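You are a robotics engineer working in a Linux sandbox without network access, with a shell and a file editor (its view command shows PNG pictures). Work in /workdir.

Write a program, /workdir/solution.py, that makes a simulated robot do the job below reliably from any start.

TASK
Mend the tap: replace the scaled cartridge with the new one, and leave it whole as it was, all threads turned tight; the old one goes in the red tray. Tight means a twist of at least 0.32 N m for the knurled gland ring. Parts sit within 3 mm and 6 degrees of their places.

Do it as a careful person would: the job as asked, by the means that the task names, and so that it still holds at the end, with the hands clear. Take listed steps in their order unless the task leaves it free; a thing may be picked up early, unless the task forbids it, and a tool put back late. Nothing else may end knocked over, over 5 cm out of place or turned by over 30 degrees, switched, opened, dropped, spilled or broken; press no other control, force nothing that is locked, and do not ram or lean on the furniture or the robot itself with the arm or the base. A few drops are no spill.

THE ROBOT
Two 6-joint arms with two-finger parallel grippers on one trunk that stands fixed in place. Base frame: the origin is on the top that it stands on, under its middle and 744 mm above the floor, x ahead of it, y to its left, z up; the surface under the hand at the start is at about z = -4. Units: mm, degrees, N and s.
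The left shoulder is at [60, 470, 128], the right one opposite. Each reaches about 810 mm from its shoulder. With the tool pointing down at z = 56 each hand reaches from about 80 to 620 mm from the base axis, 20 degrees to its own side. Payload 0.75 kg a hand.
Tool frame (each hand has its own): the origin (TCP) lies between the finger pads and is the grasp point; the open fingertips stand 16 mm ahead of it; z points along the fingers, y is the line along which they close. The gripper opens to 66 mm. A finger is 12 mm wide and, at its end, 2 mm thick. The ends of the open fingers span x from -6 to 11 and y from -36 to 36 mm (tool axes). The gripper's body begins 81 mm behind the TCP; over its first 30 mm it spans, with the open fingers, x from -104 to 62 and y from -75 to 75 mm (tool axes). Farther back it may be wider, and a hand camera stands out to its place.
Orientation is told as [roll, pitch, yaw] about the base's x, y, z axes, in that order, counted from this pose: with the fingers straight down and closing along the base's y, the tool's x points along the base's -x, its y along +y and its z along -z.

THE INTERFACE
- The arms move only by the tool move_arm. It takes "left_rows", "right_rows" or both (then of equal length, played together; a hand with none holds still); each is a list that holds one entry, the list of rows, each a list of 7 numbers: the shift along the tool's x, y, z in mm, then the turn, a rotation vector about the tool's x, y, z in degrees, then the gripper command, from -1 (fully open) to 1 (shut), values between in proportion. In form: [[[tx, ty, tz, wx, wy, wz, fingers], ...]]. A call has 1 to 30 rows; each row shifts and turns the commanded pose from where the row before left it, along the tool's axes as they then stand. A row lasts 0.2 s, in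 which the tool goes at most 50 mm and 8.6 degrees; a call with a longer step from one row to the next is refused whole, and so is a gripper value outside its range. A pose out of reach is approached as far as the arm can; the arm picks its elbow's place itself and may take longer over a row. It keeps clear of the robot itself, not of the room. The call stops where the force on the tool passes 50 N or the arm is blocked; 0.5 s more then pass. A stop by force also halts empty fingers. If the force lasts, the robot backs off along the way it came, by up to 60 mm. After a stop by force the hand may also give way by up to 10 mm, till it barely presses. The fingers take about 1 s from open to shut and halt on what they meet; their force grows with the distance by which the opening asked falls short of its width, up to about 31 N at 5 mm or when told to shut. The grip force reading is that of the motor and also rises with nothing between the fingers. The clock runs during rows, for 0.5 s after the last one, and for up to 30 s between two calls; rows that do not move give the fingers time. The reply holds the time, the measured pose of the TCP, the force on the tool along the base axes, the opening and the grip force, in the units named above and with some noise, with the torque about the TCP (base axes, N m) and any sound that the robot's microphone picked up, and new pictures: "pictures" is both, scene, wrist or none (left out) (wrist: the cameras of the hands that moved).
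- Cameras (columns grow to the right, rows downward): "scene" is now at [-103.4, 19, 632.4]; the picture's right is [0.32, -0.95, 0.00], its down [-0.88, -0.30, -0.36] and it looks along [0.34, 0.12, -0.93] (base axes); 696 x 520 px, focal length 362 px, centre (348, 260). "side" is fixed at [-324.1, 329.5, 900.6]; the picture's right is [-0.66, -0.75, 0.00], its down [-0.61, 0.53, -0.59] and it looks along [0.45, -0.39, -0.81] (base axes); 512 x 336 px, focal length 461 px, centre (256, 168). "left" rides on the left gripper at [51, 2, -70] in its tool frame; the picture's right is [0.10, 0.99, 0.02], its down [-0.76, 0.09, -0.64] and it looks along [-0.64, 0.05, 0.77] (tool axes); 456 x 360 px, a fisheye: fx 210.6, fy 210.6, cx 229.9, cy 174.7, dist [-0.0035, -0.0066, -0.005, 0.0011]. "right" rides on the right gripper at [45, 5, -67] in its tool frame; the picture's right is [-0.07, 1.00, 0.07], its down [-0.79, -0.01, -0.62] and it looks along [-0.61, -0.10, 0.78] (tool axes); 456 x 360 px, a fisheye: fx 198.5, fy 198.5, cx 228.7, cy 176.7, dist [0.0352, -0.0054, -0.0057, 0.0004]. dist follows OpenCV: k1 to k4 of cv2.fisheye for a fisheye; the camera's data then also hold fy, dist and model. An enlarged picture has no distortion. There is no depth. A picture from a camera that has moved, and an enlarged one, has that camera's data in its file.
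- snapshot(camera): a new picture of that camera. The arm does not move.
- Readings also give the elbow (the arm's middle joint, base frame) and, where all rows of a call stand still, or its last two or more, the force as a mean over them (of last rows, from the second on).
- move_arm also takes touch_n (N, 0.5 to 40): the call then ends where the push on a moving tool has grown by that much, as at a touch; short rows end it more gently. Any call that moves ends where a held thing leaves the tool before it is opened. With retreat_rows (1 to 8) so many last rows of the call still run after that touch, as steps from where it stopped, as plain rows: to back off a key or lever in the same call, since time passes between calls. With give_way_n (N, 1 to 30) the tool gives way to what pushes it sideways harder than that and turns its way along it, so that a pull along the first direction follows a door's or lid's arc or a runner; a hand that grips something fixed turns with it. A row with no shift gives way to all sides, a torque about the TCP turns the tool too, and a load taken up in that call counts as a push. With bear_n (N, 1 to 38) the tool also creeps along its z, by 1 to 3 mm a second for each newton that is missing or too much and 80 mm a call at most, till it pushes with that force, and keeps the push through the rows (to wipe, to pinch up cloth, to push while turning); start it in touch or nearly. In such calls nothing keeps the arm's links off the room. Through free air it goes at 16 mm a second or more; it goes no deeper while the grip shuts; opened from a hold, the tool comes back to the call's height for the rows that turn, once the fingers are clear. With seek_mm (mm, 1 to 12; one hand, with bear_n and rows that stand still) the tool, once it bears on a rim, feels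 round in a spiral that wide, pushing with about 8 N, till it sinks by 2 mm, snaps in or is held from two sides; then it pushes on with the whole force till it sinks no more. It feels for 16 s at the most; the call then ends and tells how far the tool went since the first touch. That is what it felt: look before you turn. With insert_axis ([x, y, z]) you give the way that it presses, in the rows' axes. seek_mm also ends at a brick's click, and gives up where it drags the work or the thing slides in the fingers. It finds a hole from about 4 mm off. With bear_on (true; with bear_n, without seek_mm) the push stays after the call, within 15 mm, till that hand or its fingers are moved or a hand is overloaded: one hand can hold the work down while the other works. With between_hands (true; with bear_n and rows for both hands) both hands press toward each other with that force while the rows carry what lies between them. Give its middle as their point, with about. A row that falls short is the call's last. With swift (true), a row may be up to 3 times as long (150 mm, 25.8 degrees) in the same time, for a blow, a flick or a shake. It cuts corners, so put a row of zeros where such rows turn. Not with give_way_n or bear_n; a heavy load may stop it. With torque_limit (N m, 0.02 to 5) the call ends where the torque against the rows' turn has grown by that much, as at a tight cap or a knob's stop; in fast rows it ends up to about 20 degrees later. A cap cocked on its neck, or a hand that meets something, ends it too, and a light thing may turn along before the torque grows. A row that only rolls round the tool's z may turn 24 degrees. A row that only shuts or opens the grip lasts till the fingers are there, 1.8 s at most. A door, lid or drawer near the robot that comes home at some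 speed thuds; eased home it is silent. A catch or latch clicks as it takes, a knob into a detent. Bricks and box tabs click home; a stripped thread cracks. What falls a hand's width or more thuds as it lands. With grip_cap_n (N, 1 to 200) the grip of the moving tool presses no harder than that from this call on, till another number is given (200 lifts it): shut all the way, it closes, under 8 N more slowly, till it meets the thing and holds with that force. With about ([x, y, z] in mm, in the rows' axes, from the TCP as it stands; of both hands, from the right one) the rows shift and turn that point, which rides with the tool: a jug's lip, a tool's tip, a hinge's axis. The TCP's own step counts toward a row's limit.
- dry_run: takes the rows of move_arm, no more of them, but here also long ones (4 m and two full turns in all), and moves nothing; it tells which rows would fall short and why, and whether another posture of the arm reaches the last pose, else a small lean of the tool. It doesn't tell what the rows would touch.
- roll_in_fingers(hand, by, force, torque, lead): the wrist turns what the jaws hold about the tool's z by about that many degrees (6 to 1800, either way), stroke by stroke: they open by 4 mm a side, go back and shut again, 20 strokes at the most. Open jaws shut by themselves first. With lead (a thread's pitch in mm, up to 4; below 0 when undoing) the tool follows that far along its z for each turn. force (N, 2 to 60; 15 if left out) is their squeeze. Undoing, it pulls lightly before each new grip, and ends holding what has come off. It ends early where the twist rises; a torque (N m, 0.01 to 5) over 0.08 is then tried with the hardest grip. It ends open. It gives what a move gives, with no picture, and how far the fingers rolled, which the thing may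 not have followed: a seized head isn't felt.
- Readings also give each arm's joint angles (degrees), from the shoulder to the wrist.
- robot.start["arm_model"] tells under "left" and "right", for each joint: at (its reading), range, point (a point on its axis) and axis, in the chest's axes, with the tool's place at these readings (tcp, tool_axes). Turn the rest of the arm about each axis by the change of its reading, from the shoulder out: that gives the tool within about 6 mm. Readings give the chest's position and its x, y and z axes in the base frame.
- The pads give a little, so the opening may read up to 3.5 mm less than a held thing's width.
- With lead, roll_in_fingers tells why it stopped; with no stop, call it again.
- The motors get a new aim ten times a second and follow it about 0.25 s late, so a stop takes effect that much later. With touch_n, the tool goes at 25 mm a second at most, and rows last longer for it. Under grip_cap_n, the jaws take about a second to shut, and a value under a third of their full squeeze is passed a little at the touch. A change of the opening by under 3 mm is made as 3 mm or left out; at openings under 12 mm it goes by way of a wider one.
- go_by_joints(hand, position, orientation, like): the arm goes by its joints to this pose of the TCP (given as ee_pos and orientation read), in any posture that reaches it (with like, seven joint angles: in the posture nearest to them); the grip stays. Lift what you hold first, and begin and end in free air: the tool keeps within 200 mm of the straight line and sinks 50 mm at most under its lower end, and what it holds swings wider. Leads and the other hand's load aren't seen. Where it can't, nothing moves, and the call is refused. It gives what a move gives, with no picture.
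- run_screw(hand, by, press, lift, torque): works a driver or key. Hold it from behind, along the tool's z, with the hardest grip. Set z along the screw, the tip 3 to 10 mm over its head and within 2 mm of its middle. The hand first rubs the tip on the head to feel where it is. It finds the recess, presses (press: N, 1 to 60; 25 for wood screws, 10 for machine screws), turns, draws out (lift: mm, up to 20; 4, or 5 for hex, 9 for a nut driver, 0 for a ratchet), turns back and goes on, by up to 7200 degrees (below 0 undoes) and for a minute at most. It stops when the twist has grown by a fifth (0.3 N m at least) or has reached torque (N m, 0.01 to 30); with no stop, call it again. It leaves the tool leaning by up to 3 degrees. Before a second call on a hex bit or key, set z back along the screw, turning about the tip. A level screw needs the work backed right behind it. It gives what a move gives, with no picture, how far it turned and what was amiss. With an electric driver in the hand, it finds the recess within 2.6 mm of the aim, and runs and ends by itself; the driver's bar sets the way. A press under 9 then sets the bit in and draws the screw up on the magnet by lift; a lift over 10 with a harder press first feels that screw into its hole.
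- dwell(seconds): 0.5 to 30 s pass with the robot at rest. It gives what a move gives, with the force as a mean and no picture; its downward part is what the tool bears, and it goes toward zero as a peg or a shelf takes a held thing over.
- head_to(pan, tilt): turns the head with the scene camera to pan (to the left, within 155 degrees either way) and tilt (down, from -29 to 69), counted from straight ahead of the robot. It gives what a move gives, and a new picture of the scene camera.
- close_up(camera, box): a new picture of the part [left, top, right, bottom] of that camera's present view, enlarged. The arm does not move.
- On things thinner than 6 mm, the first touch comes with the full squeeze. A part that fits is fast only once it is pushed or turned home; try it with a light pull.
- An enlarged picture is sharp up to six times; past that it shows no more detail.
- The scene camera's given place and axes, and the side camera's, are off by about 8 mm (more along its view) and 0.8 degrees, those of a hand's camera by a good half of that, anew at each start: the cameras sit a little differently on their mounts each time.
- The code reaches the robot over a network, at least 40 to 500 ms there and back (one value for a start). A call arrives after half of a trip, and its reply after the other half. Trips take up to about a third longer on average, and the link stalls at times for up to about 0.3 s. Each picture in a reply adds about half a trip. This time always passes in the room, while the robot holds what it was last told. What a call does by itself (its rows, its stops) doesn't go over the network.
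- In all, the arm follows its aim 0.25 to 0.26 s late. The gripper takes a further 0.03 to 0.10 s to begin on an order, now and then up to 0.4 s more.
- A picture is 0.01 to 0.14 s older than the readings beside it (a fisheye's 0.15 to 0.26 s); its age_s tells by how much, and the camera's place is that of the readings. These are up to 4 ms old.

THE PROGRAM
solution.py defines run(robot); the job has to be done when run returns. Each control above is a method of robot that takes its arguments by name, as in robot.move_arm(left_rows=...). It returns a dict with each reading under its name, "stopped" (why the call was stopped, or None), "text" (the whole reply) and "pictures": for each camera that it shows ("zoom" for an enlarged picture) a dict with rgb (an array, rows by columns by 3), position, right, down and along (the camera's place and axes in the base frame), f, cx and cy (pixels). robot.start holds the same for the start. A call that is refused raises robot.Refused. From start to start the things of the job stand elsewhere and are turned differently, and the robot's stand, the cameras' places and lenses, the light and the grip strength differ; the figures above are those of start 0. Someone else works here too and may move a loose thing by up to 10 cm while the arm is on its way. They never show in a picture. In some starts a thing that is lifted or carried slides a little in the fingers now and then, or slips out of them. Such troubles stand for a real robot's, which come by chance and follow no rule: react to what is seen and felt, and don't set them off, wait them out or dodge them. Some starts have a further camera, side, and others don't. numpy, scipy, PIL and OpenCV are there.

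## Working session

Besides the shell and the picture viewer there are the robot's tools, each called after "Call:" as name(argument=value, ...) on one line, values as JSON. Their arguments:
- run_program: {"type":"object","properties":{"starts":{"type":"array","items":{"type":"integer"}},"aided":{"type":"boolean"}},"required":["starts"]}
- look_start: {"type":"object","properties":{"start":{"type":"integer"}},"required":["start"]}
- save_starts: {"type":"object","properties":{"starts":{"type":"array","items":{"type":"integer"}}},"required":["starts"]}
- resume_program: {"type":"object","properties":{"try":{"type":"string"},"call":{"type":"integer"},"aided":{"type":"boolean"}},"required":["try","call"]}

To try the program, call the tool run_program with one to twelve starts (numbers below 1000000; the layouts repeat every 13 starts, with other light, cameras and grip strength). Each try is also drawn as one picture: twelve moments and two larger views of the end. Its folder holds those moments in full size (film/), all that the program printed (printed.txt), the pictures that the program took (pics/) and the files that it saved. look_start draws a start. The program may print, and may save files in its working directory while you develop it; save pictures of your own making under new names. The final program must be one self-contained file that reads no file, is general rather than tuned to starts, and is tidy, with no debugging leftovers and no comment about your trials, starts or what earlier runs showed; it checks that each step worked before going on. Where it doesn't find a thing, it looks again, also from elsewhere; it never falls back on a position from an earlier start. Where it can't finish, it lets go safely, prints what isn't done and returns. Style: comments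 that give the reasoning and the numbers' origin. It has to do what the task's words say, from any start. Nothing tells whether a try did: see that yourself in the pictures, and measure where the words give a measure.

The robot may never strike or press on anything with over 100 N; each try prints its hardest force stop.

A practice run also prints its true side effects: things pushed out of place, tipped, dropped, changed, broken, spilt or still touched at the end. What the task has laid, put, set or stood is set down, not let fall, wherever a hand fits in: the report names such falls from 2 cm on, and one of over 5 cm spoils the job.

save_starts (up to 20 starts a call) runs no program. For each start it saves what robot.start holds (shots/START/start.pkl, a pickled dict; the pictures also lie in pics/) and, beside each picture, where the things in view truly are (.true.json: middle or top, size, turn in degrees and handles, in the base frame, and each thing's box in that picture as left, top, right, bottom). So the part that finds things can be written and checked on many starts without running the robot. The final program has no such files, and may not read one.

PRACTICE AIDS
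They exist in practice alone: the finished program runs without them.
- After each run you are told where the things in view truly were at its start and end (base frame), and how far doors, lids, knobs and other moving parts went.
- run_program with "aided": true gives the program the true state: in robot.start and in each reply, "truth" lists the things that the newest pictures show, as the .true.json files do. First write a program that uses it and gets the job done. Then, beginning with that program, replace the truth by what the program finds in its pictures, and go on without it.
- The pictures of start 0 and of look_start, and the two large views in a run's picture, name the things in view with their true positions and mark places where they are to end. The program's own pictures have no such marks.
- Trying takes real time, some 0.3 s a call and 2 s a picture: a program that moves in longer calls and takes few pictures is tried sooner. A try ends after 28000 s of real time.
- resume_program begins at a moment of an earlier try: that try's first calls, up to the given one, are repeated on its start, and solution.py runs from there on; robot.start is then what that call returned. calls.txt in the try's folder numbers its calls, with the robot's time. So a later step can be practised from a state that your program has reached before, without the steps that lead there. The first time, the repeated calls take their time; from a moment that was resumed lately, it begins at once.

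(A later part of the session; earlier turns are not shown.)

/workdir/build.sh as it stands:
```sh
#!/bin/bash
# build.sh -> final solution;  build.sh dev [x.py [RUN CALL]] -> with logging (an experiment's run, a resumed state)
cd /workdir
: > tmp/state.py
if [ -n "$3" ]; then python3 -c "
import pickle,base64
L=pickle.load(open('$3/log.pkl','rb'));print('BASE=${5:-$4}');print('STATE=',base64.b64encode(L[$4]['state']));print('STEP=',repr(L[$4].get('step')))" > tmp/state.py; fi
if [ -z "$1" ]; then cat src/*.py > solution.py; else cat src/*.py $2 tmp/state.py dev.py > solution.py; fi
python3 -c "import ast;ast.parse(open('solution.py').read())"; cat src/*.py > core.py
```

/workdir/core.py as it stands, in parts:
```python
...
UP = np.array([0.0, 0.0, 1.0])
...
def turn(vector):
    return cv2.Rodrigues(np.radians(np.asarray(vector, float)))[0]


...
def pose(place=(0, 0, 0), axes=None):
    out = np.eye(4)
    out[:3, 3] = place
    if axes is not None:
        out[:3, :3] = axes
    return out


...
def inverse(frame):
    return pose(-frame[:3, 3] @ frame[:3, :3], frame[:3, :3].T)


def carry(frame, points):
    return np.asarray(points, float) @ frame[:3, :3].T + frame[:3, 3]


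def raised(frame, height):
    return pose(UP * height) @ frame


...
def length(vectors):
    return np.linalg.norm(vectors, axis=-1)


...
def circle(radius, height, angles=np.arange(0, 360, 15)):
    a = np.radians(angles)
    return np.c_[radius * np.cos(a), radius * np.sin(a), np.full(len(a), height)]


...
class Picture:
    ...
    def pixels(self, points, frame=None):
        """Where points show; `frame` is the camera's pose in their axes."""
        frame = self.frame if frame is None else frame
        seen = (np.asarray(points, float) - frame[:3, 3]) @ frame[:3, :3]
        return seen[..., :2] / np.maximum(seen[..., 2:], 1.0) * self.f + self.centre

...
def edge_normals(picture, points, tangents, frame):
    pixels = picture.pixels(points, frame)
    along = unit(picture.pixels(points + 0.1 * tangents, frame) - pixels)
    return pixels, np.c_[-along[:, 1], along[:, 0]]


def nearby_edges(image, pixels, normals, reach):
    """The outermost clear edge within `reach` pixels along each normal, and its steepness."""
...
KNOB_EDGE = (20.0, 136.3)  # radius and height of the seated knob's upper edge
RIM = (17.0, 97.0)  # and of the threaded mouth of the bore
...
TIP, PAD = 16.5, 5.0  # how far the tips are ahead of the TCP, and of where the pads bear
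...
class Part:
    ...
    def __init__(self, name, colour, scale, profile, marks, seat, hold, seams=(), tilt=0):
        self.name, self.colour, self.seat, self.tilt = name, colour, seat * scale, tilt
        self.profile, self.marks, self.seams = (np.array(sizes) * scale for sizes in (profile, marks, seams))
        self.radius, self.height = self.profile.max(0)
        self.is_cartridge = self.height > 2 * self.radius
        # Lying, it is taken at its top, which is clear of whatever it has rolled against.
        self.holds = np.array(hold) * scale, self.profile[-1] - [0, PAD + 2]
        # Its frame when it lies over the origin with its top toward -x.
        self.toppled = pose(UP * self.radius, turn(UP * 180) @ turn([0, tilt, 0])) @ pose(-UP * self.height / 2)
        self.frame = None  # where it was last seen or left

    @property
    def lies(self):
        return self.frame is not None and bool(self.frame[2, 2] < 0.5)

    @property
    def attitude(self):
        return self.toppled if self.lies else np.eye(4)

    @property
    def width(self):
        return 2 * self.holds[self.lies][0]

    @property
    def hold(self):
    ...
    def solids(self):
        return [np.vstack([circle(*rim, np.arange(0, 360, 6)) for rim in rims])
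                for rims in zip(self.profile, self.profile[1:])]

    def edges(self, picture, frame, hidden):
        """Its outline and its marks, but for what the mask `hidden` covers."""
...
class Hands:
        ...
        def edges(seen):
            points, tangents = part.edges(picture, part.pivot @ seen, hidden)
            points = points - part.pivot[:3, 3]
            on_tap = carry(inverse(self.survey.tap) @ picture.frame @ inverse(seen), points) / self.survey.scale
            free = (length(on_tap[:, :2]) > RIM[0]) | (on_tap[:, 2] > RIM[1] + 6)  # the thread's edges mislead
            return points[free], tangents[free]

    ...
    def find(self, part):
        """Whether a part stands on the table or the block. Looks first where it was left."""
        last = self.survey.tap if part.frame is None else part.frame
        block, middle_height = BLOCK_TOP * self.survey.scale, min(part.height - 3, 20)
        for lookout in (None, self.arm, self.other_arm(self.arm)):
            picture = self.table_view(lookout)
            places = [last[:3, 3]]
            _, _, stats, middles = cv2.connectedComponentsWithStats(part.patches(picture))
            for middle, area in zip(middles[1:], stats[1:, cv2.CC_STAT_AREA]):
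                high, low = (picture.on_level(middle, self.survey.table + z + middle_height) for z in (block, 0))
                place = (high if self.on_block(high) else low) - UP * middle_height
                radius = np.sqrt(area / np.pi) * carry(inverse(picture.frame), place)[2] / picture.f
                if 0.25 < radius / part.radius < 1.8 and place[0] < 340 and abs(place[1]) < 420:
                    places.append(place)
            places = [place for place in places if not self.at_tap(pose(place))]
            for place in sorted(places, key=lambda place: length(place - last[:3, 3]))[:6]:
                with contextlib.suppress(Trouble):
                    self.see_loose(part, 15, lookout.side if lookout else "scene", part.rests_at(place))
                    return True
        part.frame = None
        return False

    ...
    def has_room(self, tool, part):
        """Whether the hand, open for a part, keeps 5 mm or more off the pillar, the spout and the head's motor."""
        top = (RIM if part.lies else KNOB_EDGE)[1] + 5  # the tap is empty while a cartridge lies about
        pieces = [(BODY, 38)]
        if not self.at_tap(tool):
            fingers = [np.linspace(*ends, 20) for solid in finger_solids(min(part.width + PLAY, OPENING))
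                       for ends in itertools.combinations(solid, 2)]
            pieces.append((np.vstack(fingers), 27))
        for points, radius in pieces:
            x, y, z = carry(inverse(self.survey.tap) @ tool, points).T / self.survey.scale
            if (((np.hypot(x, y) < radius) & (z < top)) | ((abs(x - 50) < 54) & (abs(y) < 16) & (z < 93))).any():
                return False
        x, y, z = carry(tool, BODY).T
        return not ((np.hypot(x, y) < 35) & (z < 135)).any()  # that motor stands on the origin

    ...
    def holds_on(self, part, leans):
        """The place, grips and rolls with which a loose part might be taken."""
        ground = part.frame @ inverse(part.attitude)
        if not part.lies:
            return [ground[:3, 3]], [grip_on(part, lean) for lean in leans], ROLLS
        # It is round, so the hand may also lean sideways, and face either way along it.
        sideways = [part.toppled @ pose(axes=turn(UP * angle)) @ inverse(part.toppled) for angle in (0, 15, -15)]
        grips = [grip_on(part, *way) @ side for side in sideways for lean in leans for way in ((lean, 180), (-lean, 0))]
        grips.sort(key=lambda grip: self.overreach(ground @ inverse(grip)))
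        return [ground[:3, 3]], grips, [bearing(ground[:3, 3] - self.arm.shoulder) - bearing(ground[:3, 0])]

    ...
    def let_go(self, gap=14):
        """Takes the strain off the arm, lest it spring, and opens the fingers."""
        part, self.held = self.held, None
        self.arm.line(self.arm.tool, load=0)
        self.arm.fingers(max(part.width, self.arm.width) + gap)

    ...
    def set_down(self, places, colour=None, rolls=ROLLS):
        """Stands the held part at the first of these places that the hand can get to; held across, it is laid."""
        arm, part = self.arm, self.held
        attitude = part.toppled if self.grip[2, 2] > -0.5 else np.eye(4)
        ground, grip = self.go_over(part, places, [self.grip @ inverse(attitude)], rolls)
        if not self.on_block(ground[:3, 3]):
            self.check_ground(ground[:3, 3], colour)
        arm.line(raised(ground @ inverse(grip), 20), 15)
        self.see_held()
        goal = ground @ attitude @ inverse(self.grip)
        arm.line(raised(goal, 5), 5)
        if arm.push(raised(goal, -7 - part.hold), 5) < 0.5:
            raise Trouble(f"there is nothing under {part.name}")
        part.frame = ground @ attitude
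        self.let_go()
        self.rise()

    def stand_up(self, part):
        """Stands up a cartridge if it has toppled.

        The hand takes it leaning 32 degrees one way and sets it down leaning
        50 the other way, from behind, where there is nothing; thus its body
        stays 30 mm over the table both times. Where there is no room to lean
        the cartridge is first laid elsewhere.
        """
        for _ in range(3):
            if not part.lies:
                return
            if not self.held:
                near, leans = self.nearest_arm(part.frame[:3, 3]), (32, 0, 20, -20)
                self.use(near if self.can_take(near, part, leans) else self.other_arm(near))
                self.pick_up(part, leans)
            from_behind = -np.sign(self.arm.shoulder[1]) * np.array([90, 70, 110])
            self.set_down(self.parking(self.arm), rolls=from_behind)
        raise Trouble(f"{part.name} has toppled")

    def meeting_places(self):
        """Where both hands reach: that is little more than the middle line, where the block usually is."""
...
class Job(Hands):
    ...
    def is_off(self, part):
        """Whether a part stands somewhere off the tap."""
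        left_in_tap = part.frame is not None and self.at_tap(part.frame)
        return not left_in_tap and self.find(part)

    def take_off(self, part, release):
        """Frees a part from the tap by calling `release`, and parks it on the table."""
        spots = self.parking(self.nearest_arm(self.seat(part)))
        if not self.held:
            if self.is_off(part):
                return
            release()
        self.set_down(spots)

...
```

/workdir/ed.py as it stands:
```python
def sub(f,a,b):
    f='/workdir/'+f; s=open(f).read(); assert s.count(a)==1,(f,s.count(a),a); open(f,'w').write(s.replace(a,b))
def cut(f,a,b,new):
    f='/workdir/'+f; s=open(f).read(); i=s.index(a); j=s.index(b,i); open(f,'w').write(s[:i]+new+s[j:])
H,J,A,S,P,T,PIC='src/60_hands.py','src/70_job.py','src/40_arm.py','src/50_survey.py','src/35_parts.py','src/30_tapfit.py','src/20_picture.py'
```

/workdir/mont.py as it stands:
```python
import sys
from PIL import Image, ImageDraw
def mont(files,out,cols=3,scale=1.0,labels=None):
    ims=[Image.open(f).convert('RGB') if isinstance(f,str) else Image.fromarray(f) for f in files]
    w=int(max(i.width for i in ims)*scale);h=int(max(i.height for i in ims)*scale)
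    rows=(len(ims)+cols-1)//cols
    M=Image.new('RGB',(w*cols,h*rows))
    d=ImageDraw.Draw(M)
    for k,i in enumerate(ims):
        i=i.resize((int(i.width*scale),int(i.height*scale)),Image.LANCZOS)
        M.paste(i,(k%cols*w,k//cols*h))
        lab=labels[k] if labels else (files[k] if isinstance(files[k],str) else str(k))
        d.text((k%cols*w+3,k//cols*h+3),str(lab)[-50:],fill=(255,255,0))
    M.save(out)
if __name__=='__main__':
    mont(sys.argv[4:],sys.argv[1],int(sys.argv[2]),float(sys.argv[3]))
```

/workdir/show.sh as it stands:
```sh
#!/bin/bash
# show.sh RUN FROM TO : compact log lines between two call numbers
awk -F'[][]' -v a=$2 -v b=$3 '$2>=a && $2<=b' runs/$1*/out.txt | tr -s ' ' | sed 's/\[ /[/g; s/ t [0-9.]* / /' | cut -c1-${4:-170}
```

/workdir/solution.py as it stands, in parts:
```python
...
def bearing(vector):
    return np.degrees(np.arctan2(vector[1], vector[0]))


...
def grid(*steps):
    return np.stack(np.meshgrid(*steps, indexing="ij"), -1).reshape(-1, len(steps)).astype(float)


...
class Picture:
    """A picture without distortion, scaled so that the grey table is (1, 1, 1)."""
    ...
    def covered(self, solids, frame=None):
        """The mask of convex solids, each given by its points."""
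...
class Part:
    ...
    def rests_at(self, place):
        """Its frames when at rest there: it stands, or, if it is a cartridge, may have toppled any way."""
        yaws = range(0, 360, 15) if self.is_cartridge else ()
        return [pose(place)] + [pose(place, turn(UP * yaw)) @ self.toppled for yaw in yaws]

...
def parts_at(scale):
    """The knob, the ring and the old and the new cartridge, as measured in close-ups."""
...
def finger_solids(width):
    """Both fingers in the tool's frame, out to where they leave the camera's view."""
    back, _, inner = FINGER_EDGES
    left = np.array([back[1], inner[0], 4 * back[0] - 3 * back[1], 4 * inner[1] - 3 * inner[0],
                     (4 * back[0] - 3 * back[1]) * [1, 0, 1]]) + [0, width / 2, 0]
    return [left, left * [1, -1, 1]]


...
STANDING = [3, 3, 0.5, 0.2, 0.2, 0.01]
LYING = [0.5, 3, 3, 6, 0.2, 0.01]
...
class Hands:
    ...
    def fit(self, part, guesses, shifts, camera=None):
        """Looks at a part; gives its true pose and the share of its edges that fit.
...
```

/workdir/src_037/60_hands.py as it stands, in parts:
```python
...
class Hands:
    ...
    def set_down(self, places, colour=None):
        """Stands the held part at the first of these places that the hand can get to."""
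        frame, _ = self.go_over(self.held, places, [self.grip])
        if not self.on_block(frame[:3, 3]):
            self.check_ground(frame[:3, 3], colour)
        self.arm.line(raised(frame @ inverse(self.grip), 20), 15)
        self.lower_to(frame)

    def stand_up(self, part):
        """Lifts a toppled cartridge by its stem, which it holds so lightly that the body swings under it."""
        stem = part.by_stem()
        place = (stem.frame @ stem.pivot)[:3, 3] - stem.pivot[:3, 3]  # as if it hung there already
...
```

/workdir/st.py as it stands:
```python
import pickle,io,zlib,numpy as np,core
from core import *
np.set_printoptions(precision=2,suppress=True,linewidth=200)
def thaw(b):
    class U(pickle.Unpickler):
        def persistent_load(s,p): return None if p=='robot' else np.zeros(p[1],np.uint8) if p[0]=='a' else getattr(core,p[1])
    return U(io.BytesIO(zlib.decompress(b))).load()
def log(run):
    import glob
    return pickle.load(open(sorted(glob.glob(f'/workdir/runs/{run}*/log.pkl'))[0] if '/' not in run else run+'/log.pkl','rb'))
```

View /workdir/tmp/a.png

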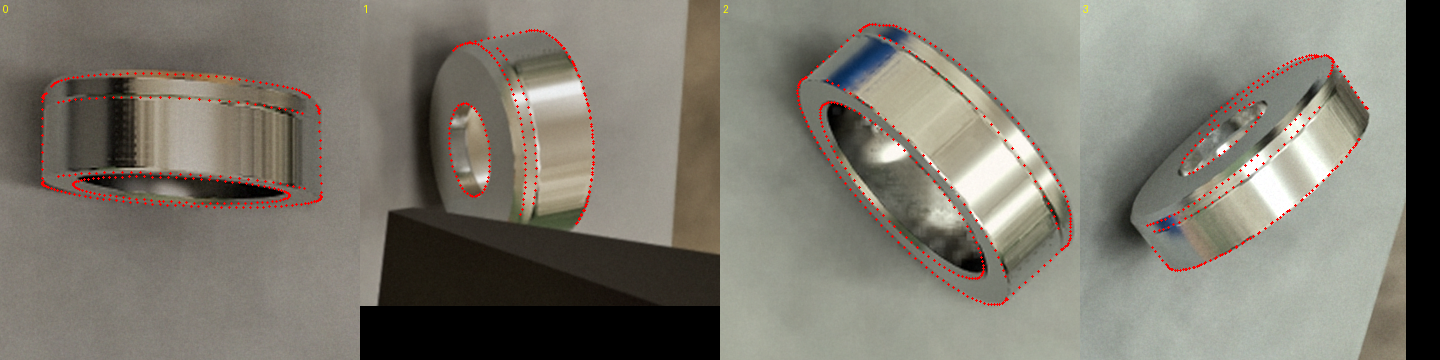

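```bash
cd /workdir && grep -n "^PAD\|^TIP\|PAD =" src/*.py; cat > /tmp/e.py <<'EOF'
import sys; sys.path.insert(0,'/workdir')
from ed import *
sub(P,'''        # Lying, it is taken at its top, which is clear of whatever it has rolled against.
        self.holds = np.array(hold) * scale, self.profile[-1] - [0, PAD + 2]
        # Its frame when it lies over the origin with its top toward -x.
        self.toppled = pose(UP * self.radius, turn(UP * 180) @ turn([0, tilt, 0])) @ pose(-UP * self.height / 2)
        self.frame = None  # where it was last seen or left
''','''        # A lying cartridge is taken at its top, which is clear of whatever it has rolled against.
        across = self.profile[-1] - [0, 2] if self.is_cartridge else np.array([self.radius, self.height / 2])
        self.holds = np.array(hold) * scale, across - [0, PAD]
        self.toppled = self.propped(tilt)
        self.frame = None  # where it was last seen or left

    def propped(self, tilt):
        """Its frame when it touches the ground with its middle over the origin and its top tilted toward -x."""
        frame = pose(axes=turn(UP * 180) @ turn([0, tilt, 0])) @ pose(-UP * self.height / 2)
        return raised(frame, -carry(frame, np.vstack(self.solids()))[:, 2].min())
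''')
sub(P,'''    @property
    def width(self):''','''    @property
    def ground(self):
        return self.frame @ inverse(self.attitude)

    @property
    def width(self):''')
sub(H,'last = self.survey.tap if part.frame is None else part.frame','last = self.survey.tap if part.frame is None else part.ground')
sub(H,'        ground = part.frame @ inverse(part.attitude)\n','        ground = part.ground\n')
sub(H,'''        top = (RIM if part.lies else KNOB_EDGE)[1] + 5  # the tap is empty while a cartridge lies about
''','''        # The tap is empty while a cartridge lies about.
        top = (RIM if part.lies and part.is_cartridge else KNOB_EDGE)[1] + 5
''')
sub(H,'''        """Stands the held part at the first of these places that the hand can get to; held across, it is laid."""
        arm, part = self.arm, self.held
        attitude = part.toppled if self.grip[2, 2] > -0.5 else np.eye(4)
''','''        """Stands the held part at the first of these places that the hand can get to.

        Held across, a cartridge is laid. The ring is too low for the hand to
        lean over 30 degrees; it is propped on its rim, and tips onto its foot.
        """
        arm, part = self.arm, self.held
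        slant = np.degrees(np.arctan2(length(self.grip[:2, 2]), -self.grip[2, 2]))
        at_rest = part.toppled if part.is_cartridge and slant > 60 else np.eye(4)
        attitude = part.propped(slant - 30) if not part.is_cartridge and slant > 45 else at_rest
''')
sub(H,'        part.frame = ground @ attitude\n        self.let_go()','        part.frame = ground @ at_rest\n        self.let_go()')
sub(H,'''        """Stands up a cartridge if it has toppled.

        The hand takes it leaning 32 degrees one way and sets it down leaning
        50 the other way, from behind, where there is nothing; thus its body
        stays 30 mm over the table both times. Where there is no room to lean
        the cartridge is first laid elsewhere.
''','''        """Stands up a part if it has toppled.

        The hand takes it leaning 32 degrees one way and sets it down leaning
        up to 50 the other way, from behind, where there is nothing; thus its
        body stays 30 mm over the table both times. Where there is no room to
        lean, the part is first laid elsewhere.
''')
sub(H,'''rolls=from_behind)
''','''rolls=from_behind)
            if not (part.is_cartridge or self.find(part)):
                break
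''')
sub(J,'''            if self.is_off(part):
                return
''','''            if self.is_off(part):
                return self.stand_up(part)
''')
EOF
python3 /tmp/e.py && ./build.sh dev "" runs/043_start144 178 && sed -n 176,180p runs/043_start144/calls.txt
```

```text
src/30_tapfit.py:93:TIP, PAD = 16.5, 5.0  # how far the tips are ahead of the TCP, and of where the pads bear
176 271.7 s move_arm
177 272.7 s move_arm
178 274.9 s move_arm
179 280.7 s move_arm
180 280.8 s close_up
```

```bash
cd /workdir && sed -i 's/slant > 45 else at_rest/slant > 50 else at_rest/' src/60_hands.py && ./build.sh dev "" runs/043_start144 178
```

```text
(no output)
```

Call:
resume_program(try="043_start144", call=178, aided=true)

```text
start 144: the program ran to its end; ended at 1255 s after 869 calls; force stops 0; side effects: none; picture: runs/062_start144/film.png
truly, at the start (base frame, mm): new cartridge middle [67.0, -342.0, 23.0], turned -125.0 degrees; knurled gland ring middle [107.0, -121.0, 89.0], turned -99.0 degrees; blue tap knob middle [107.0, -121.0, 121.0], turned -99.0 degrees; red tray top [142.0, 188.0, -4.0], turned -80.0 degrees; leaflet middle [336.0, -167.0, 132.0], turned -92.0 degrees
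truly, at the end (base frame, mm): new cartridge middle [107.0, -121.0, 93.0], turned -138.0 degrees; knurled gland ring middle [113.0, -127.0, 111.0], turned -159.0 degrees; blue tap knob middle [26.0, -235.0, 4.0], turned -63.0 degrees; scaled cartridge middle [137.0, 188.0, 27.0], turned 39.0 degrees; red tray top [142.0, 188.0, -4.0], turned -80.0 degrees; leaflet middle [336.0, -167.0, 132.0], turned -92.0 degrees; red tray middle [142.0, 188.0, 7.0], turned -80.0 degrees
214 undo_ring Trouble: the fingers missed the gland ring
257 undo_ring Trouble: the fingers missed the gland ring
297 undo_ring Trouble: the fingers missed the gland ring
962 screw_ring Trouble: the gland ring does not come tight
988 screw_ring Trouble: the fingers missed the gland ring
1011 screw_ring Trouble: the left hand finds no way for the gland ring
1020 screw_ring Trouble: the gland ring is not where it was
1032 screw_ring Trouble: the gland ring is not where it was
1044 screw_ring Trouble: the gland ring is not where it was
Not done: screw the gland ring tight; press the knob on; leave the old cartridge in the red tray
```

```bash
cd /workdir && ./show.sh 062_start144 178 216 200 | grep -v "^\[[0-9]*\] [rl] " ; echo ...; ./show.sh 062_start144 297 345 200| grep -v "^\[[0-9]*\] [rl] "; grep -n "=====\|TRUTH" runs/062_start144/out.txt | cut -c1-200
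```

```text
[178] ===== undo_ring
[183] SEE loose ring share 0.3 moved [-0.09 -8.58 -0.75] [2.35 -0.1 ] centre [-26.9 -120.1 17.6] tilt 89.9 ([-31.0, -120.0, 15.0], 90)
[184] SEE loose ring share 0.45 moved [0.26 -6.39 11.98] [-7.03 -2.56] centre [-34.4 177. 17.6] tilt 87.4 ([-31.0, -120.0, 15.0], 90)
[188] SEE loose ring share 0.15 moved [-13.82 -1.95 0.53] [0.08 0.11] centre [24.4 -33.9 3.3] tilt 0.1 ([-31.0, -120.0, 15.0], 90)
[189] SEE loose ring share 0.41 moved [-0.01 12.45 -12.76] [-1.07 -0.05] centre [-27. -97.8 17.6] tilt 90.0 ([-31.0, -120.0, 15.0], 90)
[190] SEE loose ring share 0.0 moved [15. 5. -0.] [0. 0.] centre [313.9 -57.6 2.8] tilt 0.0 ([-31.0, -120.0, 15.0], 90)
[191] SEE loose ring share 0.14 moved [10.98 8.47 0.34] [0.21 -0.03] centre [1.4 58.8 3.1] tilt 0.2 ([-31.0, -120.0, 15.0], 90)
[192] SEE loose ring share 0.19 moved [-8.35 -14.34 0.33] [-0.11 0.13] centre [78.7 -347.8 3.1] tilt 0.2 ([-31.0, -120.0, 15.0], 90)
[198] SEE loose ring share 0.3 moved [-5.02 -4.27 0.2 ] [-0.17 0.28] centre [16.9 -39.3 3. ] tilt 0.3 ([-31.0, -120.0, 15.0], 90)
[199] SEE loose ring share 0.3 moved [-0.17 15.12 -17.1 ] [4.93 -0.4 ] centre [55.8 25.4 17.8] tilt 89.6 ([-31.0, -120.0, 15.0], 90)
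[200] SEE loose ring share 0.0 moved [-0. 0. 0.] [0. 0.] centre [-14.2 3.9 2.8] tilt 0.0 ([-31.0, -120.0, 15.0], 90)
[201] SEE loose ring share 0.0 moved [0. 0. 0.] [0. 0.] centre [-90. -120.6 2.8] tilt 0.0 ([-31.0, -120.0, 15.0], 90)
[202] SEE loose ring share 0.12 moved [-0.51 -15.73 -0.03] [0.01 -0.15] centre [263.3 43.8 2.8] tilt 0.2 ([-31.0, -120.0, 15.0], 90)
[203] SEE loose ring share 0.43 moved [-0.01 13.15 5.49] [2.8 -0.05] centre [10.8 99.2 17.6] tilt 89.9 ([-31.0, -120.0, 15.0], 90)
[210] fit sight_tap share 1.0 moved [0.25 0.06 0.33] [0.1 -0.03 -0.01]
[211] SEE in_tap ring share 0.16 moved [0.55 1.18 13.81] [-0.05 -0.01] centre [110.4 -120.3 105.1] tilt 0.1 ([-31.0, -120.0, 15.0], 90)
[214] TROUBLE the fingers missed the gland ring ['undo_ring', 'take_off', 'unscrew', 'grasp_in_tap']
[214] TRUTH scaled:[107, -121, 92] y-99 t0 blue:[26, -235, 4] y-63 t0 knurled:[-31, -120, 15] y84 t90 new:[67, -342, 23] y-125 t0
...
[297] TROUBLE the fingers missed the gland ring ['undo_ring', 'take_off', 'unscrew', 'grasp_in_tap']
[297] TRUTH scaled:[107, -121, 92] y-99 t0 blue:[26, -235, 4] y-63 t0 knurled:[-31, -120, 15] y84 t90 new:[67, -342, 23] y-125 t0
[300] ===== undo_ring
[306] SEE loose ring share 0.47 moved [0.23 10.34 0.98] [3.23 1.16] centre [-27.5 -120.4 16.9] tilt 91.2 ([-31.0, -120.0, 15.0], 90)
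[313] SEE loose ring share 0.56 moved [-0.33 1.66 0.66] [1.8 -0.1] centre [-28.2 -121.8 17.6] tilt 89.9 ([-31.0, -120.0, 15.0], 90)
[315] SEE loose ring share 0.58 moved [0.44 -0.88 0.18] [0.17 -0.36] centre [-28.3 -120.9 16.9] tilt 89.6 ([-31.0, -120.0, 15.0], 90)
[319] SEE loose ring share 0.57 moved [0.26 -0.51 0.34] [-0.69 -0.25] centre [-28.6 -120.4 17.1] tilt 89.7 ([-31.0, -120.0, 15.0], 90)
[322] SEE held ring share 0.6 moved [7.05 0.13 2.91] [-0.25 -10.87] centre [-31.1 -120.7 18.8] tilt 79.8 ([-30.0, -121.0, 22.0], 90)
[333] SEE held ring share 0.72 moved [-5.44 -0.48 -0.52] [-0.62 6.17] centre [-26.7 -154.1 22.4] tilt 6.1 ([-29.0, -154.0, 19.0], 169)
[344] SEE loose ring share 0.7 moved [1.04 -2.57 -2.13] [0.36 0.18] centre [-18.9 -158.6 0.4] tilt 0.4
[344] TRUTH scaled:[107, -121, 92] y-99 t0 blue:[26, -235, 4] y-63 t0 knurled:[-23, -154, 6] y-74 t176 new:[67, -342, 23] y-125 t0
[344] ===== bin_old
1:[178] ===== undo_ring
29:[214] TRUTH scaled:[107, -121, 92] y-99 t0 blue:[26, -235, 4] y-63 t0 knurled:[-31, -120, 15] y84 t90 new:[67, -342, 23] y-125 t0
33:[217] ===== undo_ring
65:[257] TRUTH scaled:[107, -121, 92] y-99 t0 blue:[26, -235, 4] y-63 t0 knurled:[-31, -120, 15] y84 t90 new:[67, -342, 23] y-125 t0
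69:[260] ===== undo_ring
98:[297] TRUTH scaled:[107, -121, 92] y-99 t0 blue:[26, -235, 4] y-63 t0 knurled:[-31, -120, 15] y84 t90 new:[67, -342, 23] y-125 t0
102:[300] ===== undo_ring
136:[344] TRUTH scaled:[107, -121, 92] y-99 t0 blue:[26, -235, 4] y-63 t0 knurled:[-23, -154, 6] y-74 t176 new:[67, -342, 23] y-125 t0
137:[344] ===== bin_old
224:[439] TRUTH scaled:[107, -121, 92] y-99 t0 blue:[26, -235, 4] y-63 t0 knurled:[-23, -154, 6] y-74 t176 new:[67, -342, 23] y-125 t0
225:[439] ===== insert_new
285:[765] TRUTH scaled:[107, -121, 92] y-99 t0 blue:[26, -235, 4] y-63 t0 knurled:[-23, -154, 6] y-74 t176 new:[67, -342, 23] y-125 t0
286:[765] ===== screw_ring
475:[962] TRUTH scaled:[137, 188, 27] y39 t0 blue:[26, -235, 4] y-63 t0 knurled:[107, -122, 101] y122 t180 new:[107, -122, 92] y-138 t0
477:[963] ===== screw_ring
503:[988] TRUTH scaled:[137, 188, 27] y39 t0 blue:[26, -235, 4] y-63 t0 knurled:[113, -127, 111] y-159 t136 new:[107, -121, 93] y-138 t3
507:[991] ===== screw_ring
521:[1011] TRUTH scaled:[137, 188, 27] y39 t0 blue:[26, -235, 4] y-63 t0 knurled:[113, -127, 111] y-159 t136 new:[107, -121, 93] y-138 t4
522:[1011] ===== screw_ring
530:[1020] TRUTH scaled:[137, 188, 27] y39 t0 blue:[26, -235, 4] y-63 t0 knurled:[113, -127, 111] y-159 t136 new:[107, -121, 93] y-138 t4
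532:[1021] ===== screw_ring
541:[1032] TRUTH scaled:[137, 188, 27] y39 t0 blue:[26, -235, 4] y-63 t0 knurled:[113, -127, 111] y-159 t136 new:[107, -121, 93] y-138 t4
543:[1033] ===== screw_ring
552:[1044] TRUTH scaled:[137, 188, 27] y39 t0 blue:[26, -235, 4] y-63 t0 knurled:[113, -127, 111] y-159 t136 new:[107, -121, 93] y-138 t4
554:[1045] ===== withdraw
556:[1047] TRUTH scaled:[137, 188, 27] y39 t0 blue:[26, -235, 4] y-63 t0 knurled:[113, -127, 111] y-159 t136 new:[107, -121, 93] y-138 t4
```

View /workdir/runs/062_start144/film.png

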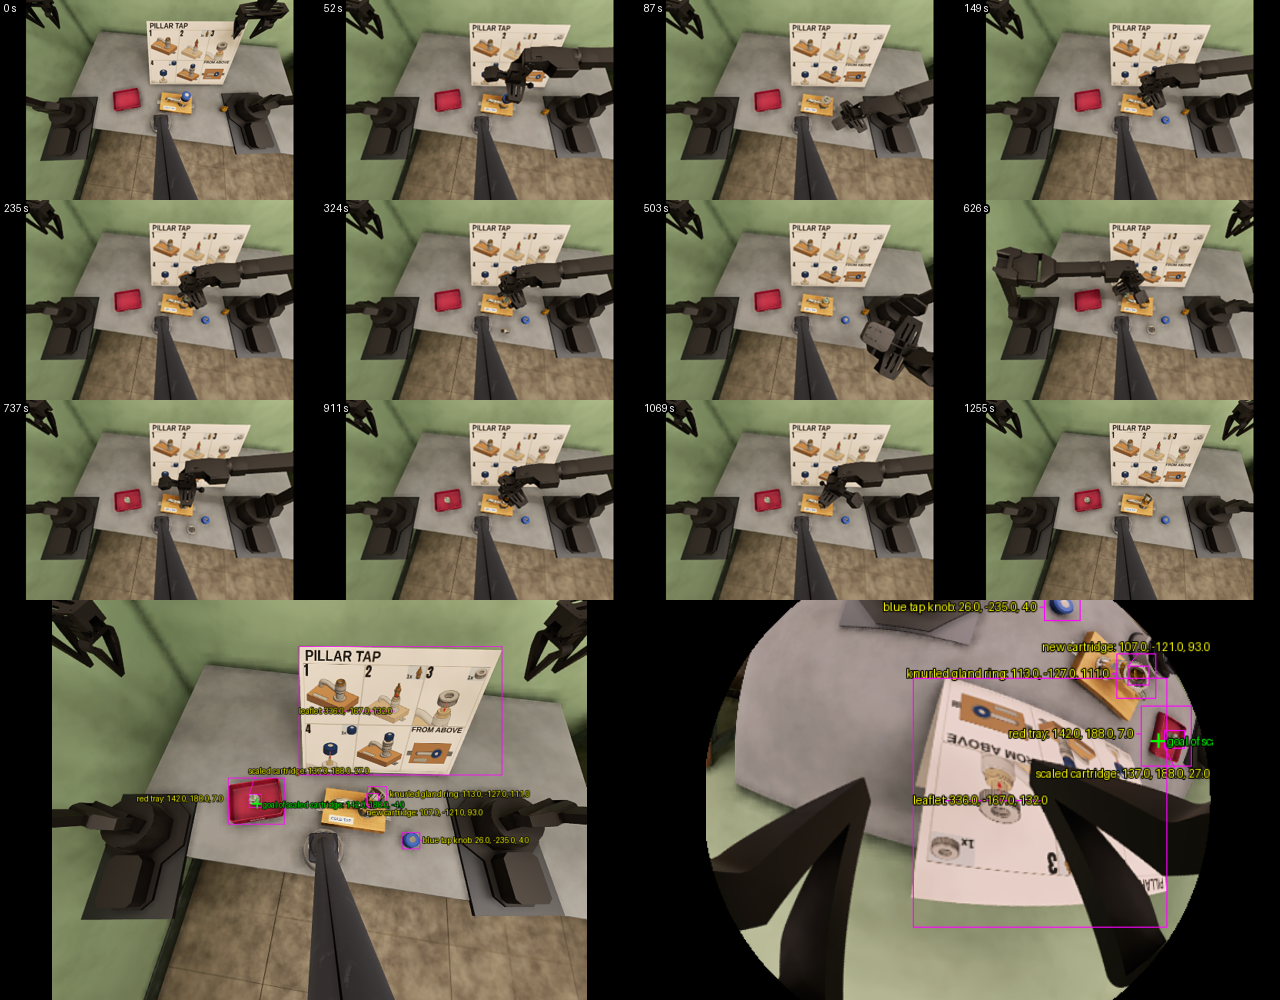

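```bash
cd /workdir && rm -f tmp/a.png && python3 p2.py 4 0.6 062_144:183-184 062_144:189-189 062_144:203-203 062_144:306-306 062_144:313-319 062_144:322-322 062_144:333-333 062_144:344-344; ls -la tmp/a.png; cat src/20_picture.py
```

```text
-rw-r--r-- 1 agent agent 1007571 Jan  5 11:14 tmp/a.png
# ---------------------------------------------------------------- pictures

def told_frame(data):
    """A camera's pose as the robot tells it."""
    axes = np.array([data["right"], data["down"], data["along"]]).T
    return pose(data["position"], Rotation.from_matrix(axes).as_matrix())


class Picture:
    """A picture without distortion, scaled so that the grey table is (1, 1, 1)."""

    def __init__(self, data, frame):
        self.frame = frame
        self.f = data["f"]
        self.centre = np.array([data["cx"], data["cy"]]) - 0.5  # counted in pixel middles
        raw = np.asarray(data["rgb"], np.float32)
        self.rgb = cv2.GaussianBlur(raw, (0, 0), 0.8) / self.table_colour(raw)
        self.size = np.array(raw.shape[1::-1])
        hsv = cv2.cvtColor(self.rgb, cv2.COLOR_RGB2HSV)
        self.hue, self.saturation, self.value = hsv.transpose(2, 0, 1)

    @staticmethod
    def table_colour(raw):
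        """The commonest nearly neutral colour; casts reach a saturation of 0.2."""
        colours = cv2.blur(raw, (5, 5))[::4, ::4].reshape(-1, 3) + 1
        top = colours.max(1)
        neutral = (top > 65) & (colours.min(1) > 0.73 * top)
        if neutral.sum() < 100:
            return np.full(3, 140, np.float32)
        colours = colours[neutral]
        tints = colours / colours.sum(1, keepdims=True)
        off = length(tints - np.median(tints, axis=0))
        return np.median(colours[off <= np.median(off)], axis=0)

    def pixels(self, points, frame=None):
        """Where points show; `frame` is the camera's pose in their axes."""
        frame = self.frame if frame is None else frame
        seen = (np.asarray(points, float) - frame[:3, 3]) @ frame[:3, :3]
        return seen[..., :2] / np.maximum(seen[..., 2:], 1.0) * self.f + self.centre

    def rays(self, pixels):
        flat = (np.asarray(pixels, float) - self.centre) / self.f
        return flat @ self.frame[:3, :2].T + self.frame[:3, 2]

    def on_level(self, pixels, height):
        rays = self.rays(pixels)
        return self.frame[:3, 3] + rays * (height - self.frame[2, 3]) / rays[..., 2:]

    def shows(self, pixels, margin=3):
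        return ((pixels >= margin) & (pixels <= self.size - 1 - margin)).all(-1)

    def coloured(self, colour):
        hue, spread, saturation = colour
        return ((abs(wrapped(self.hue - hue)) < spread)
                & (self.saturation > saturation) & (self.value > 0.2))

    def grey(self):
        """What looks like the table, be it in shadow."""
        return (self.saturation < 0.2) & (self.value > 0.45)

    def black(self, grow=7):
        """The robot's own parts, with a border."""
        mask = ((self.value < 0.4) & (self.saturation * self.value < 0.1)).astype(np.uint8)
        return cv2.dilate(mask, np.ones((grow, grow), np.uint8))

    def covered(self, solids, frame=None):
        """The mask of convex solids, each given by its points."""
        mask = np.zeros(self.value.shape, np.uint8)
        for points in solids:
            corners = np.clip(self.pixels(points, frame), -9999, 9999).round().astype(np.int32)
            cv2.fillConvexPoly(mask, cv2.convexHull(corners), 1)
        return mask


def sample(image, pixels):
    """The image's values at an array of pixels, which need not be whole."""
    pixels = np.asarray(pixels, np.float32)
    if not len(pixels):
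        return np.zeros(0)
    values = cv2.remap(image, pixels.reshape(len(pixels), -1, 2), None, cv2.INTER_LINEAR,
                       borderMode=cv2.BORDER_REPLICATE)
    return values.reshape(pixels.shape[:-1] + image.shape[2:])


# A model's edges are given as points and directions, such that the inside is
# on the left as the picture shows it. `frame` is the camera's pose in the
# model's axes. An image is either a plane that is greater inside, or in colour.

def line_points(first, last, count):
    """Points along an edge, short of its corners, and its direction at each."""
    first, last = np.array(first, float), np.array(last, float)
    shares = np.linspace(0.05, 0.95, count)[:, None]
    return first + shares * (last - first), np.tile(unit(last - first), (count, 1))


def joined(edges):
    return [np.vstack(column) for column in zip(*edges)]


def edge_normals(picture, points, tangents, frame):
    pixels = picture.pixels(points, frame)
    along = unit(picture.pixels(points + 0.1 * tangents, frame) - pixels)
    return pixels, np.c_[-along[:, 1], along[:, 0]]


def nearby_edges(image, pixels, normals, reach):
    """The outermost clear edge within `reach` pixels along each normal, and its steepness."""
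    steps = np.arange(reach + 1, -reach - 1.01, -0.5)
    values = sample(image, pixels[:, None] + normals[:, None] * steps[:, None])
    slopes = 2 * ndimage.gaussian_filter1d(values, 1.5, axis=1, order=1)
    slopes = length(slopes) if image.ndim == 3 else slopes
    clear = slopes[:, 1:-1] >= (0.4 if image.ndim == 3 else 1) * slopes[:, 1:-1].max(1, keepdims=True)
    best = (clear & (slopes[:, 1:-1] >= slopes[:, 2:])).argmax(1) + 1
    before, peak, after = (slopes[np.arange(len(best)), best + k] for k in (-1, 0, 1))
    fraction = np.clip((before - after) / (2 * (before - 2 * peak + after) - 1e-9), -1, 1)
    return pixels + normals * (steps[best] - 0.5 * fraction)[:, None], peak


def shift_onto(picture, image, edges, frame, shifts, gap):
    """Shifts the model by that one of `shifts` which gives most contrast across its edges."""
    points, tangents = edges
    if len(points) < 20:
        return frame
    _, normals = edge_normals(picture, points, tangents, frame)
    pixels = picture.pixels(points + shifts[:, None], frame)
    smooth = cv2.GaussianBlur(image, (0, 0), gap / 2)
    contrast = sample(smooth, pixels - gap * normals) - sample(smooth, pixels + gap * normals)
    contrast = length(contrast) if image.ndim == 3 else contrast
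    scores = (np.tanh(2 * contrast) * picture.shows(pixels)).mean(1)
    return pose(-shifts[scores.argmax()]) @ frame


def fit_edges(picture, image, edges_from, frame, spreads, reaches):
    """Refines `frame`, which may be off by about `spreads` (shift and turn of the model).

    Gives the pose, its information matrix and the share of the edge points in
    view that lie close to the model.
    """
    total = np.zeros(6)
    for reach in reaches:
        points, tangents = edges_from(frame)
        if len(points) < 20:
            return frame, None, 0.0
        pixels, normals = edge_normals(picture, points, tangents, frame)
        found, steepness = nearby_edges(image, pixels, normals, reach)
        use = picture.shows(pixels) & (steepness > 0.025)
        if use.sum() < 20:
            return frame, None, 0.0

        def misses(six):
            off = picture.pixels(points[use], nudge(six) @ frame) - found[use]
            return np.r_[(off * normals[use]).sum(1), (total + six) / spreads]

        # Gauss-Newton steps in which stray edges count ever less.
        six, count = np.zeros(6), use.sum()
        rates = np.array([misses(1e-3 * axis) - misses(six) for axis in np.eye(6)]).T / 1e-3
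        for width in reach * np.array([1, 0.5, 0.3, 0.2, 0.2, 0.2]):
            miss = misses(six)
            weights = np.r_[1 / (1 + (miss[:count] / width) ** 2), np.ones(6)]
            information = rates.T * weights @ rates
            six = six - np.linalg.solve(information, rates.T @ (weights * miss))
        close = abs(misses(six)[:count]) < reach / 3
        frame, total = nudge(six) @ frame, total + six
    return frame, information, close.sum() / picture.shows(pixels).sum()
```

View /workdir/tmp/a.png

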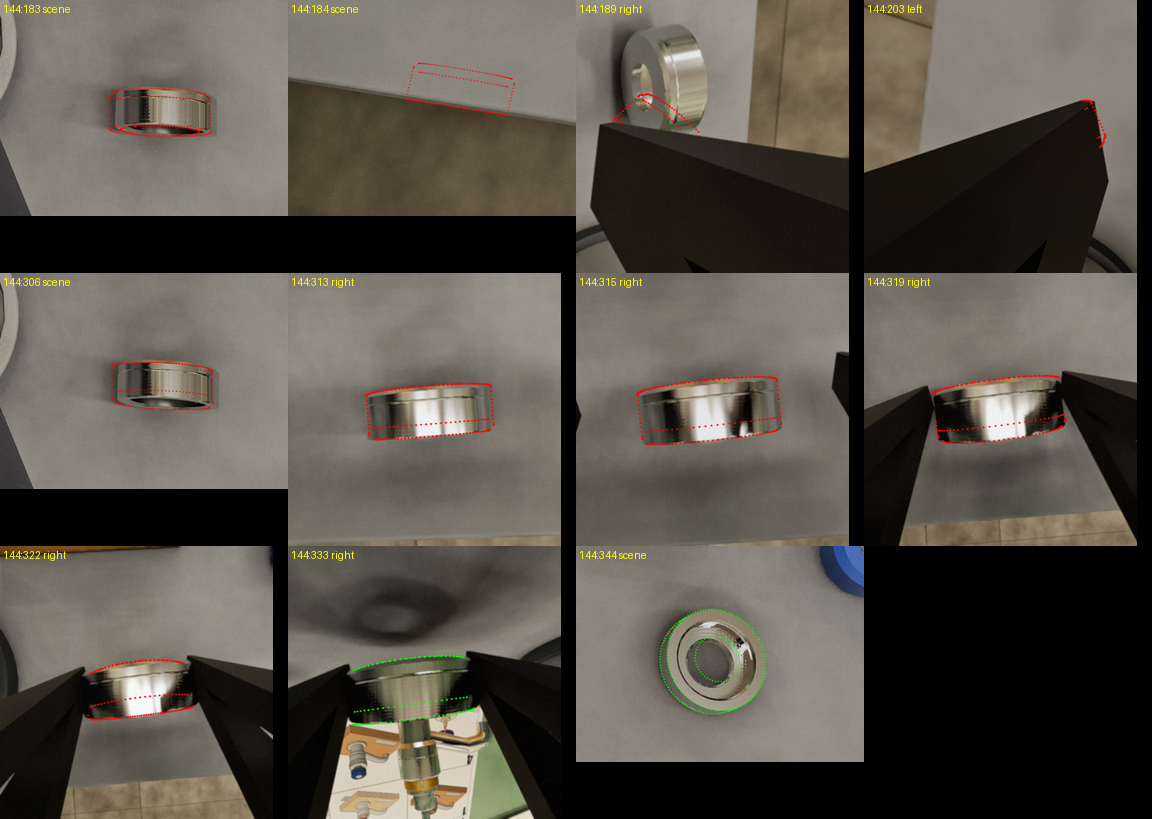

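```bash
cd /workdir && cp final_060.py solution.py && cat > x9.py <<'EOF'
from st import *
L=log('062_start144'); job=thaw(L[300]['state'])
def shares(i,seams,marks):
    e=L[i]; pic=Picture(e['r']['pictures']['zoom'],e['frame']); cam=e['k']['camera']
    ring=parts_at(job.survey.scale)[1]; ring.seams=np.array(seams)*job.survey.scale; ring.marks=np.array(marks)*job.survey.scale
    job.survey.close_up=lambda *a:pic
    if cam!='scene':
        m=cv2.dilate(pic.covered([carry(e['tools'][cam],s) for s in finger_solids(e['widths'][cam])]),np.ones((13,13),np.uint8))
    else: m=np.zeros(pic.value.shape,np.uint8)
    job.hand_in=lambda p:m
    steps=np.linspace(-15,15,31)
    place=np.array([-31,-120,job.survey.table]) if i not in (184,203) else np.array([*carry(e['see'][2],UP*8)[:2],job.survey.table])
    F=[job.fit(ring,[(f,STANDING if f[2,2]>.5 else LYING)],grid(steps,steps,[0]),cam) for f in ring.rests_at(place)]
    right=max([s for f,s in F[1:] if abs(bearing(f[:3,2])+5)<20]); wrong=max([s for f,s in F[1:] if abs(bearing(f[:3,2])+5)>=20])
    return f'{i}{cam[0]}: st {F[0][1]:.2f} ok {right:.2f} wrong {wrong:.2f}'
for seams,marks in [([(22.8,12)],[(10.2,16),(22.8,14.2)]),([(22.8,11.6)],[(10.2,16),(22.8,14.2)]),([(22.8,12)],[(10.2,16),(22.8,14.2),(17.7,0)])]:
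    print(seams,marks); print('  ',' | '.join(shares(i,seams,marks) for i in (183,306,189,313,315,184,203)))
EOF
python3 x9.py; cat src/50_survey.py | sed -n 1,135p | grep -n "def close_up" -A22
```

```text
[(22.8, 12)] [(10.2, 16), (22.8, 14.2)]
   183s: st 0.15 ok 0.50 wrong 0.25 | 306s: st 0.15 ok 0.55 wrong 0.26 | 189r: st 0.27 ok 0.62 wrong 0.66 | 313r: st 0.10 ok 0.40 wrong 0.28 | 315r: st 0.12 ok 0.36 wrong 0.28 | 184s: st 0.08 ok 0.17 wrong 0.29 | 203l: st 0.00 ok 0.45 wrong 0.72
[(22.8, 11.6)] [(10.2, 16), (22.8, 14.2)]
   183s: st 0.15 ok 0.51 wrong 0.23 | 306s: st 0.15 ok 0.55 wrong 0.26 | 189r: st 0.27 ok 0.65 wrong 0.63 | 313r: st 0.10 ok 0.61 wrong 0.27 | 315r: st 0.12 ok 0.37 wrong 0.25 | 184s: st 0.08 ok 0.19 wrong 0.29 | 203l: st 0.00 ok 0.45 wrong 0.72
[(22.8, 12)] [(10.2, 16), (22.8, 14.2), (17.7, 0)]
   183s: st 0.15 ok 0.40 wrong 0.25 | 306s: st 0.15 ok 0.41 wrong 0.26 | 189r: st 0.27 ok 0.62 wrong 0.51 | 313r: st 0.10 ok 0.40 wrong 0.28 | 315r: st 0.12 ok 0.36 wrong 0.28 | 184s: st 0.08 ok 0.17 wrong 0.29 | 203l: st 0.00 ok 0.45 wrong 0.78
80:    def close_up(self, name, points):
81-        """An enlarged picture that takes in these points."""
82-        frame = self.camera(name)
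83-        seen = carry(inverse(frame), points)
84-        flat = np.clip(seen[:, :2] / np.maximum(seen[:, 2:], 1), -1.3, 1.3)
85-        window = np.array([flat.min(0), flat.max(0)])
86-        lens = self.head if name == "scene" else self.arms[name].lens
87-        box = window
88-        if name != "scene":
89-            # The robot shows what spans the box's corners once the fisheye's
90-            # bend (radius = angle, near enough) is taken out.
91-            box = np.arctan(window)
92-            for _ in range(12):
93-                corners = corners_of(*box.T)
94-                corners = unit(corners) * np.tan(np.minimum(length(corners), 1.3))[:, None]
95-                box = box + 0.25 * (window - [corners.min(0), corners.max(0)]).clip(-0.3, 0.3)
96-        size = np.array(lens["rgb"].shape[1::-1])
97-        box = box * lens["f"] + [lens["cx"], lens["cy"]]
98-        low = np.clip(box[0], 0, size - 24)
99-        high = np.clip(box[1], low + 24, size)
100-        data = self.robot.close_up(camera=name, box=[int(v) for v in (*low, *high)])["pictures"]["zoom"]
101-        return Picture(data, frame)
102-
```

```bash
cd /workdir && cat > x10.py <<'EOF'
from st import *
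from mont import mont
L=log('062_start144'); job=thaw(L[300]['state']); print(job.survey.scale)
ims=[]
for i in (183,313,315,319):
    e=L[i]; pic=Picture(e['r']['pictures']['zoom'],e['frame']); cam=e['k']['camera']
    ring=parts_at(job.survey.scale)[1]; ring.seams=np.array([(22.8,11.8)])*job.survey.scale; ring.marks=ring.marks[:2]
    job.survey.close_up=lambda *a:pic
    m=cv2.dilate(pic.covered([carry(e['tools'][cam],s) for s in finger_solids(e['widths'][cam])]),np.ones((13,13),np.uint8)) if cam!='scene' else np.zeros(pic.value.shape,np.uint8)
    job.hand_in=lambda p:m
    steps=np.linspace(-15,15,31)
    f,s=job.fit(ring,[(pose([-29,-120,job.survey.table],turn(UP*176))@ring.toppled,LYING)],grid(steps,steps,[0]),cam)
    seen=inverse(f)@pic.frame; pts,tan=ring.edges(pic,seen,m); px,no=edge_normals(pic,pts,tan,seen); fo,stp=nearby_edges(pic.rgb,px,no,5)
    K=3; c=pic.pixels(carry(f,UP*8)).astype(int); x0,y0=c[0]-130,c[1]-75
    im=cv2.resize(np.ascontiguousarray(e['r']['pictures']['zoom']['rgb'][y0:y0+150,x0:x0+260]),None,fx=K,fy=K,interpolation=cv2.INTER_CUBIC)
    for p,q,t in zip(px,fo,stp):
        cv2.circle(im,tuple(((p-[x0,y0]+.5)*K).astype(int).tolist()),2,(255,0,0),-1)
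        if t>0.025: cv2.circle(im,tuple(((q-[x0,y0]+.5)*K).astype(int).tolist()),2,(0,255,0),-1)
    ims.append(im); print(i,s,len(pts))
mont(ims,'tmp/a.png',2,1)
EOF
rm -f tmp/a.png; python3 x10.py
```

```text
0.9958714567186963
183 0.3546511627906977 173
313 0.64375 159
315 0.41935483870967744 155
319 0.49206349206349204 128
```

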